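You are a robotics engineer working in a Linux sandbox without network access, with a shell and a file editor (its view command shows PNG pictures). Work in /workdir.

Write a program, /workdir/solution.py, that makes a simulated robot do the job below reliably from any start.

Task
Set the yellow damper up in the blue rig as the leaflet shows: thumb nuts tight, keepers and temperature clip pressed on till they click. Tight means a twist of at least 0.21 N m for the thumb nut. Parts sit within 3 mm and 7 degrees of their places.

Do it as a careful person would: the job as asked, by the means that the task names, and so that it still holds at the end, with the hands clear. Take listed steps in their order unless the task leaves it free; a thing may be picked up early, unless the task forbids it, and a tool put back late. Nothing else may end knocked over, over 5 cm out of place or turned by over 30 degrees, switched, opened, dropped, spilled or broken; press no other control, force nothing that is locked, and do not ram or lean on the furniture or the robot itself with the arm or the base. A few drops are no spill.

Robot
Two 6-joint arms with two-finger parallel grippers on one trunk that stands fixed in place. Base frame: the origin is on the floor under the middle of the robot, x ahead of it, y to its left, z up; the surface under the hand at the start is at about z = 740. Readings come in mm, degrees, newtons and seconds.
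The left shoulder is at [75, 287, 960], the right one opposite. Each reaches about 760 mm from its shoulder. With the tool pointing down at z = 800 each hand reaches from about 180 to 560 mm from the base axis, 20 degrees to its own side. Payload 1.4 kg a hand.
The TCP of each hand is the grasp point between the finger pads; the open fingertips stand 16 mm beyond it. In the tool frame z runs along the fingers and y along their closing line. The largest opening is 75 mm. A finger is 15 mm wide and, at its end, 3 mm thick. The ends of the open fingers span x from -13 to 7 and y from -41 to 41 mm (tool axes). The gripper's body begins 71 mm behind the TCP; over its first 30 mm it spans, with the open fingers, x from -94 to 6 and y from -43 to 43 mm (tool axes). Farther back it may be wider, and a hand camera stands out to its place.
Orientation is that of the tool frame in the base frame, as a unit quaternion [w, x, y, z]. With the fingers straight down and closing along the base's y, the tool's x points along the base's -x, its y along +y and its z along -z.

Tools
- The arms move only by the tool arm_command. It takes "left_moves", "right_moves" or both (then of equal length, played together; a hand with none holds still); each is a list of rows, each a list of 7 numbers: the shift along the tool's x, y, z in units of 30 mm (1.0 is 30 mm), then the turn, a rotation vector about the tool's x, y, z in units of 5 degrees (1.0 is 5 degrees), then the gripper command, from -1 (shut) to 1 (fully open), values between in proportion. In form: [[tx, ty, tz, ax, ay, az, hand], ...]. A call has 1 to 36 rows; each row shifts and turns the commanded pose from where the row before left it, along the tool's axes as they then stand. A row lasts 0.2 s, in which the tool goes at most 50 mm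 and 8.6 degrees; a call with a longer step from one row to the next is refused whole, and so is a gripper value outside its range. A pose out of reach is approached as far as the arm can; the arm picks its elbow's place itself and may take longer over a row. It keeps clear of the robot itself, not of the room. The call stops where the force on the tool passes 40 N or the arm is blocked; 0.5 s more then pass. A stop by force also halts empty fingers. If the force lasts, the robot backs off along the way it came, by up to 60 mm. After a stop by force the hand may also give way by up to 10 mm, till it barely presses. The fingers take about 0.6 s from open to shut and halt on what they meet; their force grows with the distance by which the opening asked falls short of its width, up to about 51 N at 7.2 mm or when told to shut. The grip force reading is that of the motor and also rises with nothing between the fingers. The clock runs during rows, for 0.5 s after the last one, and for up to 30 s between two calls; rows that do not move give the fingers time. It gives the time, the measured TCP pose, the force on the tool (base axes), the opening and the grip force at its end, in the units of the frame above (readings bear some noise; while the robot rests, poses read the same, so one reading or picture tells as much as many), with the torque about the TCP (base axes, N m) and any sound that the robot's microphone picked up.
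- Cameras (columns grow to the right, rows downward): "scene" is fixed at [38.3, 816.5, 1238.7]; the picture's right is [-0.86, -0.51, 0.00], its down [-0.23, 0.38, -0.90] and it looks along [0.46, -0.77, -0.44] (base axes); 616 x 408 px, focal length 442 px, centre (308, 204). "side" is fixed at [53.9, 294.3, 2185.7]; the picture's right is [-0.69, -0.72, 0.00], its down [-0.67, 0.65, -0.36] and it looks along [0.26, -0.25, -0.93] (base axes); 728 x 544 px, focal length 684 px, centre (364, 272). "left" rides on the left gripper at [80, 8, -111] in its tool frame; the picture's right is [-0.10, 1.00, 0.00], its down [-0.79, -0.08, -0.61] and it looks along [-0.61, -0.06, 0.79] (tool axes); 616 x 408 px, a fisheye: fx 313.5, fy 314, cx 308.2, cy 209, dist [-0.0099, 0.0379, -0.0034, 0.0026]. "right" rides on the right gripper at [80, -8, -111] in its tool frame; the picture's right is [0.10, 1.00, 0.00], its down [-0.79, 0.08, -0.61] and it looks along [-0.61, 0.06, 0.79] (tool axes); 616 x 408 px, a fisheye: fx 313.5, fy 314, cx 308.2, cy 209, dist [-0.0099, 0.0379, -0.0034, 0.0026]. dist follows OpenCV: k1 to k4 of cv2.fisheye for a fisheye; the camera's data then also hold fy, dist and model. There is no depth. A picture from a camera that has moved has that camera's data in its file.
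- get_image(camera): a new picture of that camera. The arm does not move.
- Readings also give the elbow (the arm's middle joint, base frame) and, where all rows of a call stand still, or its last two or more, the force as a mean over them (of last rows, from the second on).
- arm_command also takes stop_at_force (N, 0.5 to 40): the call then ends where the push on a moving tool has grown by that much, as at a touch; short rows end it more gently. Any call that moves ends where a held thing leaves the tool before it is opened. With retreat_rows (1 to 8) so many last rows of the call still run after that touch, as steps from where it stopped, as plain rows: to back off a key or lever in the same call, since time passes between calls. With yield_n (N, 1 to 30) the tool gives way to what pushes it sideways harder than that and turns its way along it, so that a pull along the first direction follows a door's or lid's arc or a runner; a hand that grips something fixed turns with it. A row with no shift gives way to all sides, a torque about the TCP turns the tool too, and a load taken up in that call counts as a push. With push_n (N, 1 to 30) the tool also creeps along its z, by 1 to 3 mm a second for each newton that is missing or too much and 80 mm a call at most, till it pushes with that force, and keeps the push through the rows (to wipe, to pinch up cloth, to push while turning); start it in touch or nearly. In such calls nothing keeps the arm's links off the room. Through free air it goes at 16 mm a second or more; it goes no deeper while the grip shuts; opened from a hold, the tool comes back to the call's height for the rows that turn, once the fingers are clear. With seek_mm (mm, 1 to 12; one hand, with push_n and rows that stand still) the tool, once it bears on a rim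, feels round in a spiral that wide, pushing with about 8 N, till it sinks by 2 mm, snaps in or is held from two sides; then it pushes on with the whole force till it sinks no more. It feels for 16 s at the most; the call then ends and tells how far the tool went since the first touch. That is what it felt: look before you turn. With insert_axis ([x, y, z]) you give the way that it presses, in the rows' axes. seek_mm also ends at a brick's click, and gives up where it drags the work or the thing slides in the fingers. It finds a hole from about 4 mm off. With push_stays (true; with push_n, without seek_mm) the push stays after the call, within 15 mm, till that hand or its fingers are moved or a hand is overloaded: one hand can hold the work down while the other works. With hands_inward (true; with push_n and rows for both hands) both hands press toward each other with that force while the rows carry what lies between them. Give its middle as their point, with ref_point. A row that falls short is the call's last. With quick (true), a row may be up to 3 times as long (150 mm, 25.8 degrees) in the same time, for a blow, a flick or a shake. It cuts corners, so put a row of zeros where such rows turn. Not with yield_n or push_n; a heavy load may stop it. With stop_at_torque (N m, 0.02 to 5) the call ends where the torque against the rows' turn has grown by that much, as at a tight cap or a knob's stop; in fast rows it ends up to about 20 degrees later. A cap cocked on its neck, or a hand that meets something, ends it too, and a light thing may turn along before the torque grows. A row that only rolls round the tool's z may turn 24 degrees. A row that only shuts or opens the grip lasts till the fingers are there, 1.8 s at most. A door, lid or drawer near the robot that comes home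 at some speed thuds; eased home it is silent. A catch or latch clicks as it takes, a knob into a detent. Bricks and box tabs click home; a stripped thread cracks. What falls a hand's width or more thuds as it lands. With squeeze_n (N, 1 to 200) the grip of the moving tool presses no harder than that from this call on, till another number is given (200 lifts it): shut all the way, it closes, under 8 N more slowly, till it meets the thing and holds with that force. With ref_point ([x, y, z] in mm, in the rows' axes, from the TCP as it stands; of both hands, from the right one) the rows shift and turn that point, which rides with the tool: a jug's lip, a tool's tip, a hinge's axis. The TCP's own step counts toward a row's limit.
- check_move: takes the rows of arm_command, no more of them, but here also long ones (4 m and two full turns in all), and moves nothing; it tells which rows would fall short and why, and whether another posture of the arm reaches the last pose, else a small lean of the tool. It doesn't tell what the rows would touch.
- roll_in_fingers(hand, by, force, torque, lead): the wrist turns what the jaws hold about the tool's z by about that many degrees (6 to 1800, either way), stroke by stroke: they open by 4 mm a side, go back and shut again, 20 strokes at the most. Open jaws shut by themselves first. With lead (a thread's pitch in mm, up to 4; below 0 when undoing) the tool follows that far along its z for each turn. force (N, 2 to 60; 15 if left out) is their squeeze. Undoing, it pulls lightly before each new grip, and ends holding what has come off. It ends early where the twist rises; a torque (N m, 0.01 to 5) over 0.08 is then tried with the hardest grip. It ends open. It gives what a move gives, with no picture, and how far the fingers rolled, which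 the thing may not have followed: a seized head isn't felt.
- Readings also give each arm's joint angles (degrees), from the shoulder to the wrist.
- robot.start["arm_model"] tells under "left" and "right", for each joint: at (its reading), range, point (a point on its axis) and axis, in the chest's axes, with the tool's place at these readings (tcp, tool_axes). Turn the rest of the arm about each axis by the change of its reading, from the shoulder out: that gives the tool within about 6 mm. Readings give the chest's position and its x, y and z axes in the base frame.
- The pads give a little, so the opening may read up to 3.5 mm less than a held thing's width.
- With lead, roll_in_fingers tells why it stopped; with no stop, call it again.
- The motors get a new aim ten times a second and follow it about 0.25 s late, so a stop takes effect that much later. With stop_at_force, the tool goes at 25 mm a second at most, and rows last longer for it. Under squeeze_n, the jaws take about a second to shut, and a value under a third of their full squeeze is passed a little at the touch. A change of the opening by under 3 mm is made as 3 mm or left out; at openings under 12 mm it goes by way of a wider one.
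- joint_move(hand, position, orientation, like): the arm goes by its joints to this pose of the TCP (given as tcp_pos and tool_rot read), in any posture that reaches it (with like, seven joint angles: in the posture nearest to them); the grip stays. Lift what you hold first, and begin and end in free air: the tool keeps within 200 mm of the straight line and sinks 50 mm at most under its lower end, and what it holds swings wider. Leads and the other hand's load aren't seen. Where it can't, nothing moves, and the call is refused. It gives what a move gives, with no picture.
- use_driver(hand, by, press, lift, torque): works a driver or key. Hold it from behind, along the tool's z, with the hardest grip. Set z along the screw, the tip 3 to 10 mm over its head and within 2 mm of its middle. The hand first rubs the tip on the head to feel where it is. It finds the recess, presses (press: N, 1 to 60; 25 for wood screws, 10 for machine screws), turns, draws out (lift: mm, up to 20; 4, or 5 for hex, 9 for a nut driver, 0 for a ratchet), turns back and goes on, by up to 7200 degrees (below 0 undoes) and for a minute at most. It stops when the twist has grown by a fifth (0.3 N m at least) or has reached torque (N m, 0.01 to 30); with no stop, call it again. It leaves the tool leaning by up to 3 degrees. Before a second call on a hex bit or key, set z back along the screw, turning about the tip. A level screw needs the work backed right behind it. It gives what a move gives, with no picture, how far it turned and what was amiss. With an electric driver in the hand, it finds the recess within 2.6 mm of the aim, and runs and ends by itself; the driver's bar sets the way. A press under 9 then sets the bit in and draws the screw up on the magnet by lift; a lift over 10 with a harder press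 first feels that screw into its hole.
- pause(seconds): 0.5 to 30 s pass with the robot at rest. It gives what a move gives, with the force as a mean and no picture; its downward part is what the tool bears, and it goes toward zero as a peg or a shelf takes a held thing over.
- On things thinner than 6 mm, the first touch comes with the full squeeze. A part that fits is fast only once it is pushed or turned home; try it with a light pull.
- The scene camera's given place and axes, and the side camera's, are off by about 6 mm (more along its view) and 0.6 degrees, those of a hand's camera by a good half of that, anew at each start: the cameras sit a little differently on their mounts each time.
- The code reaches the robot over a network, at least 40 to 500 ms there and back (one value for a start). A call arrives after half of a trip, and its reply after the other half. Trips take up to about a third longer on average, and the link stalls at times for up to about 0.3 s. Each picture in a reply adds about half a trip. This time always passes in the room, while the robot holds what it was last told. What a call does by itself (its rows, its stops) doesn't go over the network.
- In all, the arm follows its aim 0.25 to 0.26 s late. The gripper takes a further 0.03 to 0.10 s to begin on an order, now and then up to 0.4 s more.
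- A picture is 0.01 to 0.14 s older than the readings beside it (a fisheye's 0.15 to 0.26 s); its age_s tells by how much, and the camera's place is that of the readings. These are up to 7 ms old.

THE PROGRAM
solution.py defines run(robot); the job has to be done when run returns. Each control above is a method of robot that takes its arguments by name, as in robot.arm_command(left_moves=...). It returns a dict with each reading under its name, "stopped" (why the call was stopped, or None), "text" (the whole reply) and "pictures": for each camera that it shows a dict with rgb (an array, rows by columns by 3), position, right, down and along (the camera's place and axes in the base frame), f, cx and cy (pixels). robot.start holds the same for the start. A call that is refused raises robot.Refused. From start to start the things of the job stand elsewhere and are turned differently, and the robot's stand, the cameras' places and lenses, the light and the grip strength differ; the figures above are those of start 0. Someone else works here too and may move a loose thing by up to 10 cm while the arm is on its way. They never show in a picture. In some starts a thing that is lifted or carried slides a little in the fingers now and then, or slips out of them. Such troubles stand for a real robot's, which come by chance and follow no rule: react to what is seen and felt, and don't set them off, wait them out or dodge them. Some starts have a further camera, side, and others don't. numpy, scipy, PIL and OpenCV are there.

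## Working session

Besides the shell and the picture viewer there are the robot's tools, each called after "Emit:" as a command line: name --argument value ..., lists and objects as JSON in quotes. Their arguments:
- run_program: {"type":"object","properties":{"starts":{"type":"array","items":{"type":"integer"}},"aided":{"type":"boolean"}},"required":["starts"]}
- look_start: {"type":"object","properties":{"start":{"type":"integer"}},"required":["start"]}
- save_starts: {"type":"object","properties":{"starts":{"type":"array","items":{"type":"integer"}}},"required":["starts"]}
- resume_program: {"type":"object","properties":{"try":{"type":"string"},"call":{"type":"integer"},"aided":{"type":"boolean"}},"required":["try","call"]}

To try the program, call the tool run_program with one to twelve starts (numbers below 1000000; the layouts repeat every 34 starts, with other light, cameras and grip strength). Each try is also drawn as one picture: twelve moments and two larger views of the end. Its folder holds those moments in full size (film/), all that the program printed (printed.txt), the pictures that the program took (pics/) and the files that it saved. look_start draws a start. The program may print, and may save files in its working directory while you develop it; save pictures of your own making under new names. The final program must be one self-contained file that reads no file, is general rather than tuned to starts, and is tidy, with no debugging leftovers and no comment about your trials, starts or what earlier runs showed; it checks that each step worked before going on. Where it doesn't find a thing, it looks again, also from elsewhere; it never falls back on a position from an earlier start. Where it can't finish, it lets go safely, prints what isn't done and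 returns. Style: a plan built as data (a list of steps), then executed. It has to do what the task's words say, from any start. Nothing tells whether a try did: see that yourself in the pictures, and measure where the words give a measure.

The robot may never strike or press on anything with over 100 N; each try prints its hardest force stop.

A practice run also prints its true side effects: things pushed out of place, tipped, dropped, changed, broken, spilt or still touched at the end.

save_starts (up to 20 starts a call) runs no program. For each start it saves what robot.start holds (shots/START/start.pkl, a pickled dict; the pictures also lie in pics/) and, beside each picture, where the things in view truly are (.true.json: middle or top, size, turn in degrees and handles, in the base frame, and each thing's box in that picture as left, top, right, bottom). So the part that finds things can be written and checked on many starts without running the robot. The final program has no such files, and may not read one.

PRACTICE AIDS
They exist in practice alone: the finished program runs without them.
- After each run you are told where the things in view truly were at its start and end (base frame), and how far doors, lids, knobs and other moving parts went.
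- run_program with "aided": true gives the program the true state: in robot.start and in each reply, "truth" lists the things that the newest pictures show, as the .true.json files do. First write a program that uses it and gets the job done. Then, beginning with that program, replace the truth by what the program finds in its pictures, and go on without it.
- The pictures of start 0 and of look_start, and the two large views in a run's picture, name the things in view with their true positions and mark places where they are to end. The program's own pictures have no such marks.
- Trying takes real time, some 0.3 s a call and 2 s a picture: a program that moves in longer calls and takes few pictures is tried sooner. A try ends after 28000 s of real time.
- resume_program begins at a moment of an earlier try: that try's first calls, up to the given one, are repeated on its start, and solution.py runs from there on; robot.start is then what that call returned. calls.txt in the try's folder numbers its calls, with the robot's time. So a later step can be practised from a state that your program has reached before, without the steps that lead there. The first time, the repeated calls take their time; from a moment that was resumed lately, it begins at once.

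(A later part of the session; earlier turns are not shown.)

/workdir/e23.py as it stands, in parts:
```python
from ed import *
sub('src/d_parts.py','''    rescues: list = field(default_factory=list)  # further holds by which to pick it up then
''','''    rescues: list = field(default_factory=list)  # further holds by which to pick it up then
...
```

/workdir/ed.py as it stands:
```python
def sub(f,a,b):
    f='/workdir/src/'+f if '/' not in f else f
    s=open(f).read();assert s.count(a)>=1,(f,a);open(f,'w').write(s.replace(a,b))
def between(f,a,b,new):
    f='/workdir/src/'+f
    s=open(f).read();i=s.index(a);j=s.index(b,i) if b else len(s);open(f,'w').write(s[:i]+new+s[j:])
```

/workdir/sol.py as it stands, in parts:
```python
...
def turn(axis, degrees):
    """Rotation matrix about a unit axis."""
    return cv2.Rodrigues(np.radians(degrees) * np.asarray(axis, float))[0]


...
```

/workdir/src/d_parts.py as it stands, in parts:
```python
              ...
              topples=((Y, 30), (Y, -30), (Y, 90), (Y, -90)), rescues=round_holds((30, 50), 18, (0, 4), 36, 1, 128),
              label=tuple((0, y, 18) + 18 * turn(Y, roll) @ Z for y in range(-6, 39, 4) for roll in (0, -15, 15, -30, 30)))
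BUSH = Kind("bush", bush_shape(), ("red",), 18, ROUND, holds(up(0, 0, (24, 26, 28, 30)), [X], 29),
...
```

```bash
cd /workdir && sed -n 261,502p src/l_fitter.py
```

```text
    def set_down(self, grip, pose):
        self.carry(grip, pose)
        try:
            self.sight_held(grip.hand.look(), grip)
            self.dip_onto(grip, pose, 3, 1.0)
        finally:
            self.let_go(grip)
        grip.thing.pose = frame((*grip.thing.pose[:2, 3], pose[2, 3]), pose[:3, :3])
        self.doubtful = grip.thing if grip.thing.tumbled else None

    def put_aside(self, grip):
        """Sets the held thing down on the table wherever that is easiest."""
        terrain, grasps = self.terrain(grip.thing), grip.grasps
        places = [grip.origin, *resting_places(grip.thing, grip.thing.kind.rests, terrain, [grip.origin[:3, 3]])]
        costs = np.array([grasp_costs(grip.hand, grasps, place, terrain)[:, 0] for place in places])
        place, turned = np.unravel_index(costs.argmin(), costs.shape)
        self.set_down(grip, places[place] @ grasps.poses[turned, 0] @ grip.held)

    def let_go(self, grip):
        hand = grip.hand
        hand.relax()
        grip.thing.pose, self.grip = grip.pose, None
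        hand.set_grip(min(grip.width + 2 * GAP + 1, FULL_OPENING), 2)
        hand.slide(shifted(hand.pose, 30 * Z), 6)

    def sight_held(self, view, grip):
        """Finds how the thing sits in the fingers. Returns whether it is made out there."""
        grip.check()
        tool, kind = grip.hand.pose, grip.thing.kind
        pose, about = tool @ grip.taken, apply(tool, FINGER_END)
        near, wide = covariance((0.8, 0.5, 0.8, 0.5, 1.5, 0.5), tool), covariance((4, 0.5, 4, 1, 8, 1), tool)
        fit = surest_fit([view], Thing(kind, pose), about, near, wide)
        if fit.support < 0.25:
            slides = [nudged(pose, np.r_[-fall * Z, swing * tool[:3, 1]], about)
                      for fall in np.arange(0, grip.give + 8, 6) for swing in range(-45, 46, 15)]
            fits = [(fit_edges([view], [(kind.shape, slid)], about, wide), slid) for slid in slides]
            fit, pose = max([(fit, pose), *(pair for pair in fits if pair[0].support > 0.4 and pair[0].count > 30)],
                            key=lambda pair: pair[0].support)
        grip.held = inverse(tool) @ nudged(pose, fit.step, about)
        note("held", view, [(kind.shape, grip.pose)], fit)
        change = difference(grip.held, grip.taken)
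        if norm(apply(grip.held @ inverse(grip.taken), FINGER_END) - FINGER_END) > 3 or norm(change[3:]) > 5:
            grip.taken = grip.held
        return fit.support > 0.18

    def sight_base(self, view, rig, base):
        """Finds how far a placed part has shifted within its play."""
        others = [(shape, rig @ pose) for shape, pose in self.bodies(base)[1:]]
        pose = rig @ base.pose
        fit = fit_edges([view], [(base.kind.shape, pose)], pose[:3, 3], (1, 0.5, 0, 0, 0, 1), others, (4, 2, 2))
        if fit.support > 0.3:
            base.pose = inverse(rig) @ nudged(pose, fit.step)
        note("base", view, [(base.kind.shape, rig @ base.pose)], fit)

    def goal_on_bases(self, step, target):
        """The target, moved along with the parts that carry it."""
        bases = [thing for thing in self.placed if thing.kind in step.bases]
        if not bases:
            return target
        seats = np.array([step_for(base.kind).seat for base in bases])
        shifts = (np.array([base.pose[:3, 3] for base in bases]) - seats) * (1, 1, 0)
        spin = np.degrees(np.polyfit(seats[:, 1], -shifts[:, 0], 1)[0]) if len(bases) > 1 else 0
        return nudged(target, np.r_[shifts.mean(0), 0, 0, spin])

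    def sight_goal(self, grip, step, target):
        """From one picture: where the held thing has to go, as the arm's readings have it."""
        view, taken = grip.hand.look(), grip.taken
        if not self.sight_held(view, grip):
            raise Setback("it isn't to be made out in the fingers")
        if grip.taken is not taken:
            tool = shifted(grip.tool_for(target), 4 * (step.finish == "rest") * Z)  # it may drop the last bit
            grasps = Grasps(step.kind, [inverse(step.goal) @ tool], [grip.width], [0])
            if goal_costs(grip.hand, grasps, step, self.terrain(grip.thing))[0][0, 0] > CRAMPED:
                raise Setback("it has slid too far in the fingers")
        rig = self.sight_rig(view)
        for base in self.placed:
            if base.kind in step.bases:
                self.sight_base(view, rig, base)
        return rig @ self.goal_on_bases(step, target)

    def hover(self, grip, pose, sideways, upward):
        tool = grip.tool_for(pose)
        grip.hand.slide(tool, hold=1)
        grip.hand.home_in(tool, grip.held[:3, 3], tolerances(grip.thing.kind, sideways, upward))

    def dip_onto(self, grip, pose, depth, sideways=0.45):
        """From just above, lowers the held thing through a pose. Returns how far below it it got."""
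        hand, point = grip.hand, grip.held[:3, 3]
        line = hand.dip_line(point)[0]
        self.hover(grip, shifted(pose, -3.5 * line), 1.0, 2)
        hand.home_in(grip.tool_for(shifted(pose, (pose[2, 3] - max(grip.pose[2, 3], pose[2, 3] + 1.5)) * line)), point,
                     tolerances(grip.thing.kind, sideways, 1.5))
        note("over", difference(grip.pose, pose), line)
        return pose[2, 3] - hand.dip(point, pose[2, 3] - depth)

    def thread_on(self, grip, step, transfer):
        """Starts a held thing on its pins. Returns its goal, as the arm's readings have it."""
        hand, target, lift = grip.hand, transfer.target, step.entry - step.seat[2]
        self.carry(grip, shifted(target, lift * Z))
        self.hover(grip, shifted(self.sight_goal(grip, step, target), (lift + 6) * Z), 1.5, 3)
        for hop in HOPS:
            goal = self.sight_goal(grip, step, target)
            sight = (grip.pose - hand.pose @ hand.mount)[:3, 3] * (1, 1, 0)
            goal = shifted(goal, step.stride * (hop[0] * sight + hop[1] * np.cross(Z, sight)) / norm(sight))
            self.listen()
            sunk = self.dip_onto(grip, shifted(goal, lift * Z), 8)
            note("dipped", sunk, difference(grip.pose, goal), hand.force)
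            entered = sunk > 4 and norm((grip.pose - goal)[:2, 3]) < step.play + 1.2
            if self.catches_thread(grip, transfer.stroke) if step.finish == "screw" else entered or self.clicked:
                return goal
            hand.slide(shifted(hand.pose, (goal[2, 3] + lift + 7 - grip.pose[2, 3]) * Z))
        raise Setback("it wouldn't go on")

    def lower(self, grip, step, goal, transfer):
        """Slides a thing down its pins. The damper and the clip have so much play that they are set down by sight."""
        high = grip.pose[2, 3] - goal[2, 3]
        if step.kind is DAMPER and high > 6 or step.kind is CLIP and not self.clicked:
            self.hover(grip, shifted(goal, 6 * Z), 1, 2)
            self.dip_onto(grip, self.sight_goal(grip, step, transfer.target), 2)
        elif high > 4 or step.finish == "rest":
            grip.hand.slide(grip.tool_for(shifted(goal, (step.drop - 2) * Z)), 4, 2, touching=True)
        note("down", difference(grip.pose, goal), grip.hand.force)
        if norm((grip.pose - goal)[:2, 3]) > 8:
            raise Setback("it has gone beside its pin")

    def shake_in(self, bush):
        """Moves the damper's eye to and fro under a bush that has stopped on its rim, for the bush to drop in."""
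        damper, step = next(thing for thing in self.placed if thing.kind is DAMPER), step_for(DAMPER)
        transfer = plan_transfer(self.hands, damper, step, self.terrain(damper), self.shunned)
        if not transfer:
            raise Setback("no hand can take the damper")
        note("shake", transfer.hand.name, transfer.cost, apply(transfer.grasp, FINGER_END))
        grip = self.take_hold(damper, transfer)
        hand, goal = grip.hand, self.sight_goal(grip, step, step.goal)
        goal = shifted(goal, (grip.pose[2, 3] - goal[2, 3]) * Z)
        pivot = max(apply(goal, DAMPER.eyes), key=lambda eye: norm(eye - bush.pose[:3, 3]))
        poses = [nudged(goal, np.array([0, 2.5 * np.sin(phase), 0, 0, 0, 1.1 * np.sin(9 * phase)]), pivot)
                 for phase in np.linspace(0, 2 * np.pi, 2 * MOST_ROWS)]
        path = hand.joints_for(np.array([hand.pose] + [grip.tool_for(pose) for pose in poses]))
        note("before", difference(grip.pose, goal))
        hand.follow(path[1:] + hand.joints - path[0], touching=True, lead=0.7 * grip.bearing)
        note("shaken", difference(grip.pose, goal), hand.force)
        self.let_go(grip)
        damper.pose, self.doubtful = self.goal_on_bases(step, step.goal), bush

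    def press_home(self, grip, step, goal, transfer):
        """Presses a thing on, harder each time, till it clicks."""
        self.lower(grip, step, goal, transfer)
        hand, joints = grip.hand, grip.hand.joints
        for force in PUSHES:
            hand.push(joints, force, grip.held[:3, 3])
            note("push", force, hand.heard, difference(grip.pose, goal), hand.force)
            if self.clicked:
                return
            grip.check()
        raise Setback("it didn't click")

    def is_pinned(self, grip):
        """Tries by a light push sideways whether the held thing is on a pin."""
        hand, tool, before = grip.hand, grip.hand.pose, grip.pose
        hand.slide(shifted(tool, (0, 11, 1.5)), hold=2, touching=True)
        moved = grip.pose[1, 3] - before[1, 3]
        note("pushed sideways", difference(grip.pose, before))
        hand.slide(shifted(tool, (moved > 5) * 2 * Z), hold=1, touching=True)
        return moved < 5

    def catches_thread(self, grip, stroke):
        """Gives a nut a first turn on its pin. Returns whether it has caught."""
        hand, centre = grip.hand, grip.pose[:3, 3]
        lead = 3 * leads_to_press(hand.side, hand.joints + hand.offsets, grip.held[:3, 3])
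        hand.wheel(hand.pose, centre, 0, -min(stroke, 45), touching=True, lead=lead,
                   may_stop=True, stop_at_torque=TIGHT)
        return self.is_pinned(grip)

    def screw_down(self, grip, step, goal, transfer):
        """Turns a nut that has caught its thread, stroke by stroke, till two strokes running stop at the twist."""
        hand, stroke, turned, stops = grip.hand, transfer.stroke, 0, 0
        first = min(grip.pose[2, 3], step.entry - 1) - step.seat[2]
        while turned < MOST_TURNING:
            left = max(first - THREAD_PITCH * turned / 360, 0)
            nut = shifted(goal, left * Z)
            tool, centre = grip.tool_for(nut), nut[:3, 3]
            hand.relax()
            hand.set_grip(grip.width + 2 * GAP, 1)
            hand.wheel(tool, centre, wrap(yaw_of(grip.pose) - yaw_of(nut)), 0, hold=2)
            hand.set_grip(0, 1)
            grip.check()
            stopped = hand.wheel(tool, centre, 0, -stroke, 7.5 if left > 1 else 2.5 if stops else 4, touching=True,
                                 may_stop=True, stop_at_torque=TIGHT)
            angle = abs(wrap(yaw_of(nut) - yaw_of(grip.pose)))
            turned += angle
            stops = stops + 1 if stopped and "torque" in stopped else 0
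            note("stroke", angle, stopped, turned, hand.torque, grip.pose[:3, 3] - centre, hand.heard)
            if stops > 1 and angle < 30:
                return
        raise Setback("it doesn't get tight")

    def inspect_on_rig(self, hand, thing):
        """Two views of a thing on the rig: from two sides, or of the two ends of a long one."""
        return [self.set_right(view) for eye in thing.eyes
                for view in self.inspect(hand, eye + 15 * Z, 2 // len(thing.eyes))]

    def sight_on_pins(self, views, thing, step):
        """Fits a thing at each height from its seat to the top of its pins. Returns whether it is there."""
        spin = 0 if thing.kind.symmetry == ROUND else 1.5
        near, others = covariance((0.7 + spin / 2, 0.7 + spin / 2, 1.5, 0.5, 0.5, spin)), self.bodies(thing)
        tries = [Thing(thing.kind, shifted(thing.pose, z * Z)) for z in np.arange(0, step.entry - step.seat[2] + 3, 3)]
        fits = [fit_edges(views, [one.body], one.pose[:3, 3], near, others, (6, 3, 2)) for one in tries]
        if spin:
            fits[0] = surest_fit(views, thing, thing.pose[:3, 3], near, covariance((4, 4, 1, 2, 3, 2)), others)
        best = np.argmax([fit.support + 0.03 * (fit is fits[0]) for fit in fits])
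        thing.pose = nudged(tries[best].pose, fits[best].step)
        for view in views:
            note("after", view, [thing.body], fits[best], [round(fit.support, 2) for fit in fits])
        behind = fit_edges(views, others, thing.middle, (0.6, 0.6, 0.3, 0, 0, 0), (), (3, 2), thing.body)
        note("there", fits[best].support, behind.support, colour_share(views, thing, others))
        return fits[best].support > max(0.3, behind.support) and colour_share(views, thing, others) > 0.25

    def confirm(self, thing, step, goal, hand):
        """Checks by sight that a thing sits in its place."""
        seats = apply(goal, thing.kind.eyes)
        for close_by in (norm((seats - apply(hand.pose, FINGER_END))[:, :2]).max() < 50, False):
            thing.pose = goal
            views = [self.set_right(hand.look())] if close_by else self.inspect_on_rig(hand, thing)
            there, off = self.sight_on_pins(views, thing, step), thing.eyes - seats
            if there and norm(off[:, :2]).max() < step.play and np.abs(off[:, 2]).max() < 2.8:
                thing.pose, self.doubtful = flat(*thing.pose[:2, 3], goal[2, 3], yaw_of(thing.pose)), None
                self.loose.remove(thing)
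                self.placed.append(thing)
                return
        raise Setback("it doesn't sit in its place")

    def stand_down(self, step):
        """Lets go of anything still held, and takes the hands clear."""
        self.doubtful = None
        for _ in range(3):
            with contextlib.suppress(Setback):
                self.put_right(step)
                self.park()
                return
```

```bash
cd /workdir && cat src/i_plan.py
```

```text
# ---------------------------------------------------------------- planning grasps and routes

GAP = 5.0  # between an open finger and its part
FIELD = np.array([[-420, 420], [-760, 760]])
REGRASP_COST, TIPPING_COST = 12.0, 60.0
CRAMPED = 1000.0  # the cost of a grasp in which the gripper's body may brush something


class Terrain:
    """How high things stand over each square millimetre of the table."""

    def __init__(self, bodies):
        self.heights = np.zeros(np.ptp(FIELD, axis=1), np.float32)
        for shape, pose in bodies:
            points = apply(pose, skin_of(shape, 2.5 if shape in (LEAFLET.shape, PEDESTAL) else 0.9))
            np.maximum.at(self.heights, self.index(points), points[:, 2])
        self.grown = {}

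    def index(self, points):
        return tuple(np.clip(points[..., axis] - low + 0.5, 0, high - low - 1).astype(np.int32)
                     for axis, (low, high) in enumerate(FIELD))

    def within(self, radius):
        """The greatest height within a radius of each cell."""
        if radius not in self.grown:
            span = np.arange(-int(radius), int(radius) + 1)
            disc = np.hypot(span, span[:, None]) <= radius if radius < 15 else np.ones((len(span),) * 2)
            self.grown[radius] = cv2.dilate(self.heights, disc.astype(np.uint8))
        return self.grown[radius]

    def headroom(self, points, radius):
        """How far sets of points (..., n, 3) are above everything within a radius."""
        return (points[..., 2] - self.within(radius)[self.index(points)]).min(-1)

    def free_spots(self, room, count):
        """Places spread over the near part of the table that have that much room about them."""
        spots = cells([(-240, 60), (-440, 441)], 0.0, 20).reshape(-1, 3)
        rooms = cv2.distanceTransform((self.heights < 1).astype(np.uint8), cv2.DIST_L2, 5)[self.index(spots)]
        merits, chosen = np.where(rooms > room, np.minimum(rooms, room + 30) - np.abs(spots[:, 1]) / 8, -np.inf), []
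        while len(chosen) < count and np.isfinite(merits.max()):
            chosen.append(spots[merits.argmax()])
            merits[norm(spots - chosen[-1]) < 75] = -np.inf
        return chosen


def arm_room(hand, joints, terrain):
    """How far the wrist and forearm stay from everything on the table."""
    points = apply(hand.base, skeleton(hand.side, joints + hand.offsets)[1])
    elbow, cuff, wrist = np.moveaxis(points[..., 2:5, :], -2, 0)
    spine = np.stack([wrist, cuff, 0.7 * cuff + 0.3 * elbow, 0.4 * cuff + 0.6 * elbow], -2)
    return terrain.headroom(spine, 50) - 50


def finger_points(widths, gap=GAP):
    """Points (..., n, 3) that bound the fingers between shut on these widths and open."""
    half = np.asarray(widths)[..., None, None] / 2 * Y
    finger = np.concatenate([INNER_FACE + half, OUTER_FACE + half + gap * Y], -2)
    return np.concatenate([finger, finger * (1, -1, 1)], -2)


def carried(poses, points):
    return points @ np.swapaxes(poses[..., :3, :3], -1, -2) + poses[..., None, :3, 3]


class Grasps:
    def __init__(self, kind, poses, widths, costs):
        copies = np.array([flat(0, 0, 0, yaw) for yaw in np.arange(0, 360, 360 / kind.symmetry)])
        self.poses = copies[:, None] @ np.array(poses)  # of the tool in the part's frame: (copies, grasps, 4, 4)
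        self.widths, self.costs = np.array(widths), np.array(costs)


@functools.cache
def grasps_of(kind, rescue):
    ways, poses, widths, costs = kind.holds + kind.rescues * rescue, [], [], []
    for (point, axis, width, cost, spot), swing in itertools.product(ways, range(0, 360, 5)):
        along = turn(axis, swing) @ np.cross(axis, np.cross(axis, Y if abs(axis[2]) > 0.9 else Z))
        along /= norm(along)
        pose = frame(point, np.c_[np.cross(axis, along), axis, along]) @ frame(-spot)
        if rescue or min(rest[2, :3] @ along for rest in kind.rests) < -0.35:
            hand = np.vstack([finger_points(width + 2 * GAP, 0), HOUSING])
            if kind.shape.distance(apply(pose, hand)).min() > 3:
                poses.append(pose), widths.append(width), costs.append(cost)
    return Grasps(kind, poses, widths, costs)


def grasp_costs(hand, grasps, pose, terrain, lift=15, push=0):
    """What each grasp costs on a part at a pose: infinite where the hand can't get there and lift it.
    push: the newtons with which the part has to be pressed down."""
    tools = pose @ grasps.poses
    costs = np.full(tools.shape[:2], np.inf)
    chosen = np.nonzero((tools[..., 2, 2] < -0.36) & (np.abs(tools[..., 2, 1]) < 0.62))
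    tools = tools[chosen]
    joints = hand.joints_for(tools)
    room = np.minimum(slack(joints), slack(hand.joints_for(tools + (frame(lift * Z) - frame()))) + 3)
    room = np.minimum(room, trunk_gap(forward(hand.side, joints)) / 2 - 1)
    keep = room > 3
    keep[keep] = arm_room(hand, joints[keep], terrain) > 5
    keep[keep] = terrain.headroom(carried(tools[keep], HOUSING), 1.5) > 0
    tools, joints, room, chosen = tools[keep], joints[keep], room[keep], tuple(index[keep] for index in chosen)
    fingers = carried(tools.astype(np.float32), finger_points(grasps.widths[chosen[1]]).astype(np.float32))
    pitch = np.degrees(np.arcsin(tools[:, 2, 0]))
    cost = 40 / (room - 1) + (joints[:, 5] / 100) ** 2 + np.maximum(12.5 - joints[:, 2] / 4, 0) ** 2
    cost += ((pitch + 12) / 25) ** 2 + 30 * np.maximum(np.abs(tools[:, 2, 1]) - 0.42, 0)
    origins = np.linalg.inv(grasps.poses[chosen])[:, :3, 3]
    cost += 2 * (push * np.abs(leads_to_press(hand.side, joints + hand.offsets, origins)).max(-1) / MOST_LEAD) ** 3
    housings = carried(tools, HOUSING)
    for radius, height, penalty in ((6, 3, CRAMPED), (11, 3, 20), (18, 8, 3)):
        cost += penalty * (terrain.headroom(housings, radius) < height)
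    for radius, penalty in ((0, np.inf), (1.5, 6), (3, 3), (5, 1.5), (8, 0.5)):
        cost += np.where(terrain.headroom(fingers, radius) > 1.2, 0, penalty)
    costs[chosen] = cost
    return costs


def strokes(costs):
    """For the costs (..., copies, grasps) on a nut: the cost and the degrees of the best clockwise stroke from each."""
    worst = np.maximum.accumulate([np.roll(costs, count, -2) for count in range(9)])[1:]
    totals = np.moveaxis(worst, 0, -1) + 24 / np.arange(1, 9)
    return totals.min(-1) - 3, (totals.argmin(-1) + 1) * 360 / ROUND


@dataclass
class Transfer:
    hand: Hand
    grasp: np.ndarray   # the tool's pose in the part's frame
    width: float
    target: np.ndarray  # the part's pose when it is let go
    final: bool
    stroke: float       # how far the hand can turn it there
    cost: float


def resting_places(thing, rests, terrain, spots):
    """Poses in which a thing can be set down on the table in one of these rests, at these spots or at free ones."""
    skin = skin_of(thing.kind.shape, 4.0)
    free = terrain.free_spots(min(thing.kind.shape.reach, 25) + 10, 9 - len(rests) * thing.tumbled)
    for spot, rest in itertools.product([spot * (1, 1, 0) for spot in spots] + free, rests):
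        for yaw in np.arange(0, thing.kind.period(rest), 15 if len(rests) < 3 else 30):
            pose = flat(*spot, yaw) @ rest
            points = apply(pose, skin)
            if terrain.within(8)[terrain.index(points)].max() < 1 and points[:, 0].min() > TOP[0, 0] + 15:
                yield pose


def tippings(thing):
    """A tumbled thing turned part of the way up, just over the table: let go so, it falls the rest of the way."""
    axis = np.cross(thing.pose[:3, 2], Z)
    axis = axis / norm(axis) if norm(axis) > 0.3 else thing.pose[:3, 1]
    return [shifted(lying(thing.kind.shape, turn(axis, degrees) @ thing.pose[:3, :3]), 3 * Z)
            for degrees in (90, 78, 66, 54) if degrees < tilt_of(thing.pose) + 10]


def detours(thing):
    """The ways to set a thing down on its way, each as: its poses on the table, the cost of the best plan so far
    above which they are worth trying, and the cost of going on from there where that can't be planned ahead."""
    yield thing.kind.rests, REGRASP_COST + 6, np.inf
    if thing.tumbled:
        yield tippings(thing), TIPPING_COST, TIPPING_COST
        yield [lying(thing.kind.shape, thing.pose[:3, :3])], 4 * TIPPING_COST, np.inf


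def goal_costs(hand, grasps, step, terrain):
    """What each grasp costs where the step ends, and how far it can turn the part there."""
    costs = grasp_costs(hand, grasps, shifted(step.goal, step.drop * Z), terrain,
                        step.entry - step.seat[2] - step.drop + 8, 30 * (step.finish == "click"))
    costs += 38 * np.maximum(-grasps.poses[..., 2, 0] - 0.58, 0)  # so pitched, the camera sees the part edge-on
    return strokes(costs) if step.finish == "screw" else (costs, np.zeros_like(costs))


def spins(thing):
    """The poses that are all the same for a thing, but offer different grasps."""
    return [thing.pose @ flat(0, 0, 0, yaw) for yaw in ((0, 5, 10) if thing.spin == 0 else (0,))]


def plan_transfer(hands, thing, step, terrain, shunned=(), aside=False, rescue=False):
    """The first move of the cheapest way to bring a thing to its goal, by way of the table if need be.
    shunned: (hand, tool pose) of grasps that have failed. aside: it has to go to a free place first.
    rescue: it may be held in any way at all."""
    grasps = grasps_of(thing.kind, rescue or thing.tumbled)

    def costs_at(pose):
        return np.array([grasp_costs(hand, grasps, pose, terrain) for hand in hands])

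    last_costs, stroke_angles = np.swapaxes([goal_costs(hand, grasps, step, terrain) for hand in hands], 0, 1)
    if step.finish == "screw" and step.carries(thing):
        thing.pose, start = frame(thing.pose[:3, 3]), last_costs  # it is gripped where its strokes begin
    else:
        thing.pose = min(spins(thing), key=lambda pose: (costs_at(pose) + grasps.costs).min())
        start = costs_at(thing.pose)
    for hand, tool in shunned:
        alike = np.einsum("sgij,ij->sg", (thing.pose @ grasps.poses)[..., :3, :3], tool[:3, :3]) > 2.9
        start[hands.index(hand)] += 4 * alike
    targets, ends, onward = [step.goal], last_costs.min(1)[None], np.zeros(1)
    spots = [] if aside else [thing.middle if thing.tumbled else thing.pose[:3, 3]]
    for rests, bearable, afterwards in () if step.carries(thing) else detours(thing):
        if aside or (ends + onward[:, None, None] + start.min(1) + grasps.costs).min() > bearable:
            places = list(resting_places(thing, rests, terrain, spots))
            targets, ends = targets + places, np.array([*ends, *(costs_at(place).min(1) for place in places)])
            onward = np.r_[onward, [afterwards + tilt_of(place) for place in places]]
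            steady = np.isinf(onward)
            for _ in range(3):
                by_grasp = (ends + onward[:, None, None]).min(0) + grasps.costs
                onward[steady] = REGRASP_COST + (ends[steady] + by_grasp).min((1, 2), initial=np.inf)
    onward[0] = np.inf if aside else 0
    totals = ends + onward[:, None, None] + start.min(1) + grasps.costs
    target, hand, grasp = np.unravel_index(totals.argmin(), totals.shape)
    if not np.isfinite(totals.min()):
        return None
    copies = [costs[hand, :, grasp].argmin() for costs in (start, costs_at(targets[target]) if target else last_costs)]
    first, last = grasps.poses[copies, grasp]
    return Transfer(hands[hand], first, grasps.widths[grasp], targets[target] @ last @ inverse(first), target == 0,
                    stroke_angles[hand, copies[1], grasp], totals.min())


def pick_cost(hands, thing, terrain, rescue=False):
    """What the easiest grasp on a thing costs."""
    grasps = grasps_of(thing.kind, rescue or thing.tumbled)
    return min((grasp_costs(hand, grasps, pose, terrain) + grasps.costs).min()
               for hand in hands for pose in spins(thing))


def plan_drag(hands, thing, terrain, cleared):
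    """How shut fingers, pressed on top of a thing, can drag it to where it is easier to take: the hand, the tool's
    pose just over the thing, and the shift. cleared: the terrain without the thing."""
    skin = apply(thing.pose, skin_of(thing.kind.shape, 2.0))
    top = frame((*thing.middle[:2], skin[norm((skin - thing.middle)[:, :2]) < 8, 2].max(initial=0) + 2))
    touches = Grasps(WASHER, [frame(0 * Z, pointing(0, pitch)) @ frame(-np.array(FINGER_CORNERS[pitch > 0]))
                              for pitch in range(-40, 51, 10)], [0] * 10, [0] * 10)
    best, plan = CRAMPED, None
    for hand, yaw in itertools.product(hands, range(0, 360, 45)):
        shift = 40 * turn(Z, yaw) @ X
        way = skin + np.linspace(0.2, 1, 5)[:, None, None] * shift
        if cleared.headroom(way, 0).min() > -2 and way[..., 0].min() > TOP[0, 0] + 20:
            costs = grasp_costs(hand, touches, top, terrain) + grasp_costs(hand, touches, shifted(top, shift), cleared)
            costs += min(pick_cost(hands, Thing(thing.kind, shifted(thing.pose, shift)), cleared, True), 100)
            if costs.min() < best:
                best, plan = costs.min(), (hand, top @ touches.poses.reshape(-1, 4, 4)[costs.argmin()], shift)
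    return plan


def approach(thing, transfer):
    """The line along which a hand backs off from a grasp, and how far it has to go to clear the thing."""
    tool = thing.pose @ transfer.grasp
    line = (Z - tool[:3, 2]) / norm(Z - tool[:3, 2])
    fingers = apply(tool, finger_points(transfer.width + 2 * GAP, 0))
    return line, max([14] + [far + 2 for far in range(12, 70, 2) if thing.distance(fingers + far * line).min() < 6])


def route(hand, end, points, terrain):
    """Joint angles that take the hand from where it is to a pose, lifting points (tool frame) over everything."""
    blend = np.r_[np.zeros(4), np.linspace(0, 1, 25), np.ones(4)]
    start, goal = hand.joints_for(hand.pose), hand.joints_for(end)
    poses = hand.pose_at(start + blend[:, None] * (goal - start))
    ramps = np.clip(np.minimum(np.arange(len(blend)), np.arange(len(blend))[::-1]) / 4, 0, 1)
    for _ in range(3):
        poses[:, 0, 3] += ramps * np.maximum(14 - trunk_gap(forward(hand.side, hand.joints_for(poses))), 0)
    rooms = np.minimum(terrain.headroom(carried(poses, points), 22), arm_room(hand, hand.joints_for(poses), terrain))
    lifts = np.maximum(18 - rooms, 0)
    poses[:, 2, 3] += ramps * np.max(lifts - 400 * np.abs(blend - blend[:, None]), 1)
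    path = np.clip(hand.joints_for(hand.within_reach(poses)), LOWEST + 3, HIGHEST - 3)
    return paced(hand.side, [hand.joints, *path[1:-1], goal])


def viewpoints(hand, point, terrain, distance=170.0):
    """Tool poses from which the hand's camera has a point in the clear part of its picture."""
    sight = hand.mount[:3, :3] @ turn(X, 17) @ Z
    tools = np.array([frame(point, pointing(heading(hand.side, apply(inverse(hand.base), point)) + yaw, pitch))
                      for yaw in range(-105, 106, 15) for pitch in range(-30, 51, 10)])
    tools = tools @ frame(-hand.mount[:3, 3] - distance * sight)
    joints = hand.joints_for(tools)
    clear = terrain.headroom(carried(tools, np.vstack([finger_points(FULL_OPENING, 0), HOUSING])), 22) > 12
    clear &= (arm_room(hand, joints, terrain) > 15) & (joints[:, 2] > BENT + 6)
    eyes = (tools @ hand.mount)[:, :3, 3]
    lines = point + np.linspace(0.25, 1, 40)[:, None] * (eyes[:, None] - point)
    clear &= (slack(joints) > 5) & (trunk_gap(forward(hand.side, joints)) > 12)
    return tools[clear & (terrain.headroom(lines, 3) > 0)]
```

```bash
cd /workdir; cat v/bm49.txt; cat dev.py; cat t_flip.py | head -40
```

```text
import sys;sys.path.insert(0,'/workdir')
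import sol
from sol import *
import pickle,time,os,re
np.set_printoptions(suppress=True,precision=2,linewidth=200)
KINDS={k.name:k for k in vars(sol).values() if isinstance(k,Kind)}
TRUE={'load cell':'load cell','crosshead':'crosshead block','damper':'test damper','spacer':'eye spacer','bush':'eye bush','washer':'eye washer','weight':'load weight','sensor':'stroke sensor','saddle':'load saddle','thumb nut':'thumb nut','keeper':'sensor keeper'}
class Spy:
    def __init__(s,robot,n=0): s.r=robot;s.n=n;s.start=robot.start;s.Refused=robot.Refused;s.truth=None;s.t=robot.start.get('time_s',0);s.f=open('calls.log','a')
    def __getattr__(s,k):
        def call(**kw):
            key='left_moves' if 'left_moves' in kw else 'right_moves'
            if G.drop and G.carrying and (G.final or G.fresh) and k=='arm_command' and len(kw[key])>=9:
                j=min(G.drop.pop(0),len(kw[key])-4);G.fresh=False;rows=[list(x) for x in kw[key][:j+3]]
                for x in rows[j:]: x[6]=1
                s.r.arm_command(**{key:rows});r=s.r.arm_command(**{key:[[0,0,0,0,0,0,-1]]*3});s.n+=2;r['stopped']='forced drop';return r
            r=getattr(s.r,k)(**kw);s.n+=1;s.truth=r.get('truth',s.truth);s.t=r.get('time_s',s.t)
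            h='left' if 'left_moves' in kw or kw.get('hand')=='left' else 'right'
            if k!='get_image':
                t=r['text'];ex=[l for l in t.split('\n') if not re.match(r'(left|right)[_ ]|time_s|chest',l)]
                s.f.write('%d %s %.1f %s %s F%s T%s w%s %s %s\n'%(s.n,k,s.t,h,r.get(h+'_tcp_pos'),r.get(h+'_ft_force'),r.get(h+'_wrist_torque'),r.get(h+'_grip_width'),{a:(len(b) if 'moves' in a else b) for a,b in kw.items() if a not in('position','orientation','like','hand')},' | '.join(ex)[:600]));s.f.flush()
            return r
        return call
class G: final=False;fresh=True;only=None;drop=0;carrying=False;drops={};spy=None;k=0;last=None;f=None;views=[]
def say(*a):
    if G.f is None: G.f=open('log.txt','a')
    print('[%d %.0f]'%(G.spy.n,G.spy.t),*[('%.2f'%x if isinstance(x,float) else x) for x in a],file=G.f,flush=True)
def note(*a):
    if a[0]=='surveyed': G.views=a[1];return
    if a[0]=='candidate' and G.spy.n<95: return
    if len(a)>1 and isinstance(a[1],View):
        v,bodies,fit=a[1:4]
        if G.last is None or G.last[0] is not v:
            G.k+=1;G.last=(v,cv2.resize(v.rgb[...,::-1].copy(),None,fx=2,fy=2,interpolation=cv2.INTER_CUBIC))
            os.makedirs('o',exist_ok=True)
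        im=G.last[1];col=(255,0,255) if a[0]!='rig' else (0,255,0)
        for u in v.project(v.visible_edges(bodies)[0]): cv2.circle(im,tuple(((u+.5)*32-8).astype(int)),12,col,-1,cv2.LINE_AA,4)
        cv2.imwrite('o/%04d.jpg'%G.spy.n,im)
        names={id(k.shape):k.name for k in KINDS.values()}
        with open('views.pkl','ab') as f: pickle.dump(dict(n=G.spy.n,tag=a[0],png=cv2.imencode('.png',v.rgb)[1],free=cv2.imencode('.png',v.free)[1],pose=v.pose,focal=v.focal,centre=v.centre,lens=v.lens,tool=v.pose@inverse(v.hand.mount),hand=v.hand.name,wood=v.hand.wood,bodies=[(names.get(id(s),'rig'),p) for s,p in bodies],truth=G.spy.truth,support=fit.support),f)
        say(a[0],'step',fit.step,'sup',fit.support,'n',fit.count,*a[4:])
    else: say(*a)
sol.note=note
def dump(b,name):
    hs=[{k:v for k,v in vars(h).items() if k!='robot'} for h in b.hands]
    pickle.dump((G.spy.n,hs,[[(t.kind.name,t.pose) for t in L] for L in (b.loose,b.placed)],b.working and b.working.name),open(name+'.pkl','wb'));say('checkpoint',name)
def restore(robot,path):
    n,hs,L,w=pickle.load(open(path,'rb'));G.spy=Spy(robot,n);b=Fitter.__new__(Fitter);b.hands=[]
    for d in hs:
        h=Hand.__new__(Hand);h.heard='';vars(h).update(d);h.robot=G.spy;b.hands.append(h)
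    b.loose,b.placed=[[Thing(KINDS[k],p) for k,p in l] for l in L];b.working=next((h for h in b.hands if h.name==w),None)
    b.grip=b.doubtful=None;b.shunned=[];b.dropped=set();b.chance=np.random.default_rng(0)
    return b
def fresh(robot):
    G.spy=Spy(robot);return Fitter(G.spy)
def survey(b):
    b.survey();views=G.views;pickle.dump([dict(hand=v.hand.name,links=v.links,png=cv2.imencode('.png',v.rgb)[1]) for v in views]+[G.spy.start],open('sv.pkl','wb'));dump(b,'c0')
def go(b,first=None,last=18):
    first=len(b.placed) if first is None else first;failed=set()
    for i in range(first,last):
        if any(j in failed for j in NEEDS.get(i,())): failed.add(i);continue
        if G.only and i not in G.only: continue
        G.fresh=True;G.drop=list(G.drops.get(i,()));t=time.process_time();ok=b.carry_out(STEPS[i]);say('STEP',i,'ok' if ok else 'FAILED','cpu',time.process_time()-t,tr(STEPS[i].kind))
        if not ok:
            print('FAILED',i);failed.add(i)
            b.doubtful=None
            with contextlib.suppress(Setback): b.put_right(STEPS[i])
        dump(b,'c%d'%(i+1))
    if last==18: b.stand_down(STEPS[i])
def tr(kind):
    return [(t['centre'],t['yaw'],t['tilt'],t['foot_top_z']) for t in G.spy.truth or [] if t['name']==TRUE.get(kind.name) or 'clip' in t['name'] and kind is CLIP]
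_cmd=Hand.command
def _command(h,aims,hold=0,**o):
    a0,q0=h.aim.copy(),h.joints.copy();r=_cmd(h,aims,hold,**o)
    with open('moves.pkl','ab') as f: pickle.dump(dict(n=G.spy.n,hand=h.name,a0=a0,q0=q0,aims=np.array(aims),hold=hold,q1=h.joints.copy(),F=h.force,T=h.torque,w=h.width,touch=h.touching,stop=r,load=h.load.copy()),f)
    return r
Hand.command=_command
def peek(h,kind):
    os.makedirs('o',exist_ok=True);v=h.look();cv2.imwrite('o/%04d.jpg'%G.spy.n,cv2.resize(v.rgb[...,::-1].copy(),None,fx=2,fy=2,interpolation=cv2.INTER_CUBIC));return tr(kind)
NEEDS={2:[0],3:[1],4:[0,1],5:[4],6:[4],14:[4],7:[5],8:[6],9:[7],10:[8],12:[11],13:[11],16:[15],17:[16]}
_travel=Bench.travel
def _trav(b,hand,pose,grip=None):
    G.carrying=bool(grip)
    try: return _travel(b,hand,pose,grip)
    finally: G.carrying=False
Bench.travel=_trav
_again=Fitter.find_again
def _ag(b,thing,step):
    try: _again(b,thing,step)
    finally: say('again',thing.kind.name,[(t.middle,round(tilt_of(t.pose))) for t in b.loose if t.kind is thing.kind],tr(thing.kind))
Fitter.find_again=_ag

_thread=Fitter.thread_on
def _thr(b,*a):
    G.final=True
    try: return _thread(b,*a)
    finally: G.final=False
Fitter.thread_on=_thr
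from bm import *
def flip(kind,pose,step):
    t=Thing(kind,pose);s=''
    t0=time.process_time()
    for k in range(5):
        x=plan_transfer(b.hands,t,step,b.terrain(t)) or plan_transfer(b.hands,t,step,b.terrain(t),rescue=True)
        if not x: s+=' NONE';break
        tool=t.pose@x.grasp;end=x.target@x.grasp
        a=lambda T:'p%d r%d'%tuple(np.degrees(np.arcsin([-T[2,0],T[2,1]])))
        s+=' | %s c%d %s at %s -> tilt %d (%d,%d) %s'%(x.hand.name[0],x.cost,a(tool),apply(x.grasp,FINGER_END).round().astype(int),tilt_of(x.target),*x.target[:2,3],a(end))
        if x.final: break
        t.pose=x.target
        if t.tumbled:
            up=x.target[2,:3];R_=list(kind.rests)+[r for r in kind.tumbles if tilt_of(r)<tilt_of(pose)-20]
            r=min(R_,key=lambda r:abs(tilt_of(r)-tilt_of(x.target))+(0 if kind.symmetry>1 else 40*norm(r[2,:3]-up)))
            if kind is SADDLE: r=UPRIGHT
            t.pose=flat(*x.target[:2,3],0,yaw_of(x.target@inverse(r)))@r;pose=t.pose;s+=' falls %d'%tilt_of(r)
    print(kind.name,s,'%.0fs'%(time.process_time()-t0),flush=True)
if sys.argv[1]=='real':
    for d,c,kind in (('39',7,WASHER),('45',8,WASHER),('62',15,SADDLE),('43',4,DAMPER)):
        b=rest('runs/045_start%s/c%d.pkl'%(d,c));b.loose.remove(max(b.loose_ones(kind),key=lambda t:t.pose[1,3]))
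        flip(kind,pickle.load(open('v/fallen_%s.pkl'%d,'rb')),STEPS[c])
else:
  for st in map(int,sys.argv[2:]):
    k=STEPS[st].kind;b=rest('runs/043_start%s/c%d.pkl'%(sys.argv[1],st));b.loose.remove(max(b.loose_ones(k),key=lambda t:t.pose[1,3]))
    T=b.terrain();sp=T.free_spots(min(k.shape.reach,40)+10,6)
    for i,r in enumerate(k.tumbles or k.rests):
        for j in (0,3):
            P=[p for p in resting_places(Thing(k,r),[r],T,[sp[j%len(sp)]])];p=P[(i*5+j*3)%min(len(P),20)]
            print(k.topples and (k.topples[i][0].argmax(),k.topples[i][1]),p[:2,3].round(),end=' ');flip(k,p,STEPS[st])
```

```bash
cd /workdir && python - <<'E'
from ed import *
sub('d_parts.py','''              label=tuple((0, y, 18) + 18 * turn(Y, roll) @ Z for y in range(-6, 39, 4) for roll in (0, -15, 15, -30, 30)))''','''              label=tuple((0, y, 18) + 18 * turn(Y, roll) @ Z for y in range(-6, 39, 4) for roll in range(-30, 31, 15)))''')
E
awk 'length>120' src/*.py | cut -c1-150; sleep 240; cat v/bm49.txt
```

```text
                note("candidate", kind.name, thing.middle, tilt_of(thing.pose), yaw_of(thing.pose), float(score), support)
        note("made out", [(thing.middle, round(tilt_of(thing.pose)), round(float(merit), 2), round(float(share), 2)) for thing, merit, share in zip(th
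                note("==", step.label, transfer.hand.name, transfer.cost, transfer.width, transfer.final, transfer.stroke, "pitch",
                     -np.degrees(np.arcsin((thing.pose @ transfer.grasp)[2, 0])), "at", apply(transfer.grasp, FINGER_END), thing.pose[:3, 3])
runs/049_start119 [465.   77.8] missing [] bad [] leaflet [(array([155., -78.]), 0)]
runs/049_start120 [515.   77.8] missing [] bad [] leaflet [(array([182., 111.]), -1)]
runs/049_start121 [515.  127.8] missing [] bad [] leaflet [(array([162., -16.]), -7)]
runs/049_start122 [415.   77.8] missing [] bad [('washer', np.float64(2.5), 0)] leaflet [(array([173.,   0.]), 3)]
runs/049_start123 [465.  127.8] missing [] bad [] leaflet [(array([129.,  -1.]), 5)]
runs/049_start124 [515.   77.8] missing [] bad [] leaflet [(array([158., -18.]), 4)]
runs/049_start126 [515.   77.8] missing [] bad [('washer', np.float64(2.6), 0)] leaflet [(array([170., -94.]), 1)]
runs/049_start127 [565.   77.8] missing [] bad [] leaflet [(array([176.,  72.]), -2)]
runs/049_start130 [515.   77.8] missing [] bad [] leaflet [(array([189., -53.]), 0)]
runs/049_start131 [465.   27.8] missing [] bad [] leaflet [(array([178.,   8.]), -8)]
```

```bash
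cd /workdir && cat src/f_hand.py
```

```text
# ---------------------------------------------------------------- one hand

STIFFNESS = np.radians([80, 80, 80, 10, 10, 10])         # N m for a degree by which a joint trails its command
FRICTION = np.array([0.38, 0.5, 0.5, 0.7, 0.74, 0.64])   # how far each joint trails when it bears nothing
RUBBING = np.array([0, 0.08, 0.08, 0, 0, 0])             # and how much farther for each N m
PLAY = np.array([0.16, 0.07, 0.04, 0.07, 0.08, 0.07])    # how far each link trails its motor
JERK = np.array([[0.05, 0.2, 0.35, 0.12, 0.08, 0.08],    # how far each joint may miss a step onward
                 [0.08, 0.3, 0.45, 0.22, 0.12, 0.12]])   # and a step back
SUBSETS = np.array(list(itertools.product((0, 1), repeat=6)))[1:]
SHOULDER = np.eye(6)[1]
MOST_ROWS = 36
MOST_LEAD = 9.0  # a joint that trails its command by more for long counts as blocked


class Setback(Exception):
    """A move didn't come off; the step may be tried again."""


class Hand:
    """An arm with its gripper and camera. Poses are true ones, as far as they are calibrated;
    joint angles are as the motors read them."""

    def __init__(self, robot, name):
        self.robot, self.name, self.side = robot, name, SIDES[name]
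        self.base, self.offsets, self.sag = frame(), np.zeros(6), np.zeros(6)
        self.links, self.wood, self.heard = None, None, ""
        self.take_readings(robot.start)
        self.mount = inverse(forward(self.side, self.joints)) @ given_camera_pose(robot.start["pictures"][name])
        self.aim, self.aim_is_known, self.drag = self.joints, False, np.zeros(6)
        self.load, self.touching = np.zeros(6), False
        self.opening = FULL_OPENING

    def take_readings(self, reply):
        joints = np.delete(reply[self.name + "_joint angles"], 2)
        miss = reply[self.name + "_tcp_pos"] - forward(self.side, joints)[:3, 3]
        self.joints = joints + np.linalg.pinv(jacobian(self.side, joints, np.zeros(3))[:3]) @ miss
        self.links = np.clip(self.joints if self.links is None else self.links, self.joints - PLAY, self.joints + PLAY)
        self.force = np.array(reply[self.name + "_ft_force"], float)
        self.torque = np.array(reply[self.name + "_wrist_torque"], float)
        self.width = reply[self.name + "_grip_width"]
        self.heard += str(reply.get("heard", ""))

    def pose_at(self, links):
        return self.base @ forward(self.side, links + self.offsets + self.sag * gravity_torques(self.side, links))

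    def joints_for(self, poses):
        joints = backward(self.side, inverse(self.base) @ poses) - self.offsets
        return joints - self.sag * gravity_torques(self.side, joints)

    def within_reach(self, poses):
        """The poses, drawn toward the shoulder where the elbow would be too straight."""
        inward = (apply(self.base, shoulder(self.side)) - poses[..., :3, 3]) * (1, 1, 0)
        poses = poses.copy()
        for _ in range(50):
            poses[..., :3, 3] += inward / 300 * (self.joints_for(poses)[..., 2:3] < BENT)
        return poses

    @property
    def pose(self):
        return self.pose_at(self.links)

    def friction(self, joints):
        return FRICTION + RUBBING * np.abs(gravity_torques(self.side, joints))

    def look(self):
        self.take_readings(self.robot.pause(seconds=0.5))
        view = View(self.robot.get_image(camera=self.name)["pictures"][self.name], self.pose @ self.mount)
        view.hand, view.links = self, self.links
        self.hide_fingers(view)
        return view

    def hide_fingers(self, view):
        view.free[4:-4, 4:-4] = 1
        for piece in finger_pieces(self.width):
            view.blank_out(apply(view.pose @ inverse(self.mount), piece), 2)

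    def fix_aim(self, anew=False):
        """Gives an absolute command, so that the relative rows start from a known one."""
        if anew or not self.aim_is_known:
            pose = forward(self.side, self.aim)
            x, y, z, w = Rotation.from_matrix(pose[:3, :3]).as_quat()
            with contextlib.suppress(self.robot.Refused):
                reply = self.robot.joint_move(hand=self.name, position=pose[:3, 3].tolist(), orientation=[w, x, y, z],
                                              like=np.insert(self.aim, 2, 0).tolist())
                self.take_readings(reply)
                self.aim_is_known = True
                if reply["stopped"]:
                    self.lose_aim()
                    raise Setback(reply["stopped"])

    def lose_aim(self):
        self.aim, self.aim_is_known, self.drag = self.joints, False, np.zeros(6)

    def command(self, aims, hold=0, may_stop=False, **options):
        """Plays commanded joint angles, one set a row. Returns why it stopped early, or None."""
        poses = forward(self.side, np.vstack([self.aim, *aims] + [aims[-1]] * hold))
        rows, grip = [], 2 * self.opening / FULL_OPENING - 1
        for start, end in zip(poses, poses[1:]):
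            step = difference(inverse(start) @ end, frame())
            count = int(max(norm(step[:3]) / 48, norm(step[3:]) / 8.3)) + 1
            for done in range(count):
                shift = turn(step[3:], -done / count) @ step[:3]
                rows.append(np.r_[shift / count / 30, step[3:] / count / 5, grip].tolist())
        for first in range(0, len(rows), MOST_ROWS):
            reply = self.robot.arm_command(**{self.name + "_moves": rows[first:first + MOST_ROWS]}, **options)
            self.take_readings(reply)
            if reply["stopped"]:
                self.lose_aim()
                if may_stop:
                    return reply["stopped"]
                raise Setback(reply["stopped"])
        self.aim = aims[-1]
        return None

    def follow(self, path, hold=0, touching=False, lead=0, **options):
        """Moves through joint angles, one set a row, leading each joint by its friction and load.
        touching: the hand may end up bearing on something. lead: what it takes to press on that."""
        if not self.touching:
            self.load = np.clip(self.aim - self.joints - self.drag * self.friction(self.joints), -6, 6)
        self.touching, aims = touching, []
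        for previous, joints in zip([self.joints, *path], path):
            self.drag = np.clip(self.drag + 8 * (joints - previous), -1, 1)
            aims.append(joints + self.load + self.drag * self.friction(joints))
        return self.command(np.clip(np.array(aims) + lead, LOWEST + 1, HIGHEST - 1), hold, **options)

    def leads_to_bear(self, path, weight, point):
        """How the leads have to change along a path for a weight (N) that hangs at a point of the tool."""
        leads = weight * leads_to_press(self.side, np.vstack([self.joints, path]) + self.offsets, point)
        return leads[0] - leads[1:]

    def swing(self, joints, hold=0):
        """Goes to joint angles, all joints in step."""
        return self.follow(paced(self.side, [self.joints, joints]), hold)

    def slide(self, pose, stride=4.0, hold=0, **options):
        """Goes straight to a pose, stride mm a row."""
        start = self.pose
        step = difference(pose, start)
        count = int(max(norm(step[:3]), 2 * norm(step[3:])) / stride) + 1
        path = self.joints_for(np.array([nudged(start, step * done / count) for done in range(count + 1)]))
        return self.follow(path[1:] + self.joints - path[0], hold, **options)

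    def wheel(self, tool, centre, first, last, stride=7.5, hold=1, **options):
        """Goes from one angle to another of a tool pose that turns about the upright through a centre."""
        angles = np.linspace(first, last, int(abs(last - first) / stride) + 2)[1:]
        path = self.joints_for(np.array([nudged(tool, np.r_[np.zeros(5), angle], centre) for angle in angles]))
        return self.follow(path, hold, **options)

    def set_grip(self, opening, hold=0, **options):
        self.opening = opening
        return self.command([self.aim], hold, **options)

    def finest_step(self, miss, slopes):
        """The change of the joints that is likeliest to undo a miss."""
        chosen = slopes * SUBSETS[:, None]
        steps = np.linalg.solve(np.swapaxes(chosen, 1, 2) @ chosen + np.eye(6), (miss @ chosen)[..., None])[..., 0]
        jerks = np.where(steps * self.drag > 0, *JERK) * SUBSETS
        step = steps[np.argmin(norm(miss - steps @ slopes.T) ** 2 + jerks ** 2 @ (slopes ** 2).sum(0) / 2)]
        return np.where(np.abs(step) > 0.02, step, 0)

    def home_in(self, pose, point, tolerance, tries=10):
        """Creeps till a point of the tool is where it is at pose. tolerance: along and about the three axes."""
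        weights, band, stuck = 1 / np.array(tolerance), 2 * (self.friction(self.joints) + PLAY), np.zeros(6)
        start, wander = self.aim - self.joints, max(9 - self.joints[2] / 5, 0)  # a straight elbow wanders
        for _ in range(tries):
            if np.any(np.abs(self.aim - self.joints - start) > band + 3.5 + wander):
                raise Setback("something is in the hand's way")
            miss = weights * difference(pose @ frame(point), self.pose @ frame(point))
            if np.abs(miss).max() < 1:
                return
            step = self.finest_step(miss, weights[:, None] * jacobian(self.side, self.joints, point))
            way, before = np.sign(step), self.links
            take_up = band * np.where(way * self.drag > 0, 0.06 * stuck, 0.4 * (1 + np.abs(self.drag)))
            self.drag = np.where(way, way, self.drag)
            self.command(np.linspace(self.aim, self.aim + step + way * take_up, 4)[1:], 2)
            stuck = np.where(way, way * (self.links - before) < np.abs(step) / 4, stuck)

    def dip_line(self, point):
        """How a point of the tool moves for each mm that the shoulder lowers it, and the degrees that takes."""
        slope = self.base[:3, :3] @ jacobian(self.side, self.joints, point)[:3, 1]
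        return slope / -slope[2], 1 / -slope[2]

    def dip(self, point, z):
        """Lowers a point of the tool toward the height z by the shoulder alone, since the elbow moves in
        jerks. It presses with a few newtons on what it meets. Returns the height reached."""
        def height():
            return apply(self.pose, point)[2]

        step = SHOULDER * self.dip_line(point)[1]
        self.follow(self.joints + np.linspace(0, height() - z, 5)[1:, None] * step, 2, touching=True)
        if height() > z + 2:
            self.command([self.aim + min(height() - z, 6) * step], 2)
        return height()

    def push(self, joints, force, point):
        """At these joint angles, presses down for a second with a point of the tool."""
        lead = force * leads_to_press(self.side, joints + self.offsets, point)
        lasting = lead * min(1, MOST_LEAD / np.abs(lead).max())
        self.fix_aim()
        self.touching = True
        self.command(joints + np.array([lasting] * 3 + [lead] * 3 + [lasting, lead / force]), may_stop=True)

    def relax(self, hold=1):
        """Commands the joints to where they are, so that the hand neither bears nor presses."""
        self.fix_aim()
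        self.load, self.drag, self.touching = np.zeros(6), np.zeros(6), True
        self.command(np.linspace(self.aim, self.joints, 3)[1:], hold)


def leads_to_press(side, joints, point):
    """By how much the command has to lead joint angles (..., 6) for each newton that a point presses down with."""
    poses, points, axes = skeleton(side, joints)
    tip = (poses[..., :3, :3] @ point[..., None])[..., 0] + poses[..., :3, 3]
    return -np.cross(axes, tip[..., None, :] - points)[..., 2] / 1000 / STIFFNESS


def paced(side, corners, stride=28.0, twist=5.0):
    """Joint angles along a line of corners, evenly spaced for the tool, slower at both ends."""
    legs = [np.linspace(start, end, 4, endpoint=False) for start, end in zip(corners, corners[1:])]
    path = np.vstack([*legs, corners[-1]])
    poses = forward(side, path)
    steps = np.array([difference(*pair) for pair in zip(poses[1:], poses)])
    rows = np.r_[0, np.cumsum(np.maximum(norm(steps[:, :3]) / stride, norm(steps[:, 3:]) / twist) + 1e-9)]
    pace = np.r_[0.3, 0.7, np.ones(max(int(np.ceil(rows[-1])) - 1, 0)), 0.7, 0.3]
    return np.stack([np.interp(np.cumsum(pace) / pace.sum() * rows[-1], rows, joint) for joint in path.T], -1)
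```

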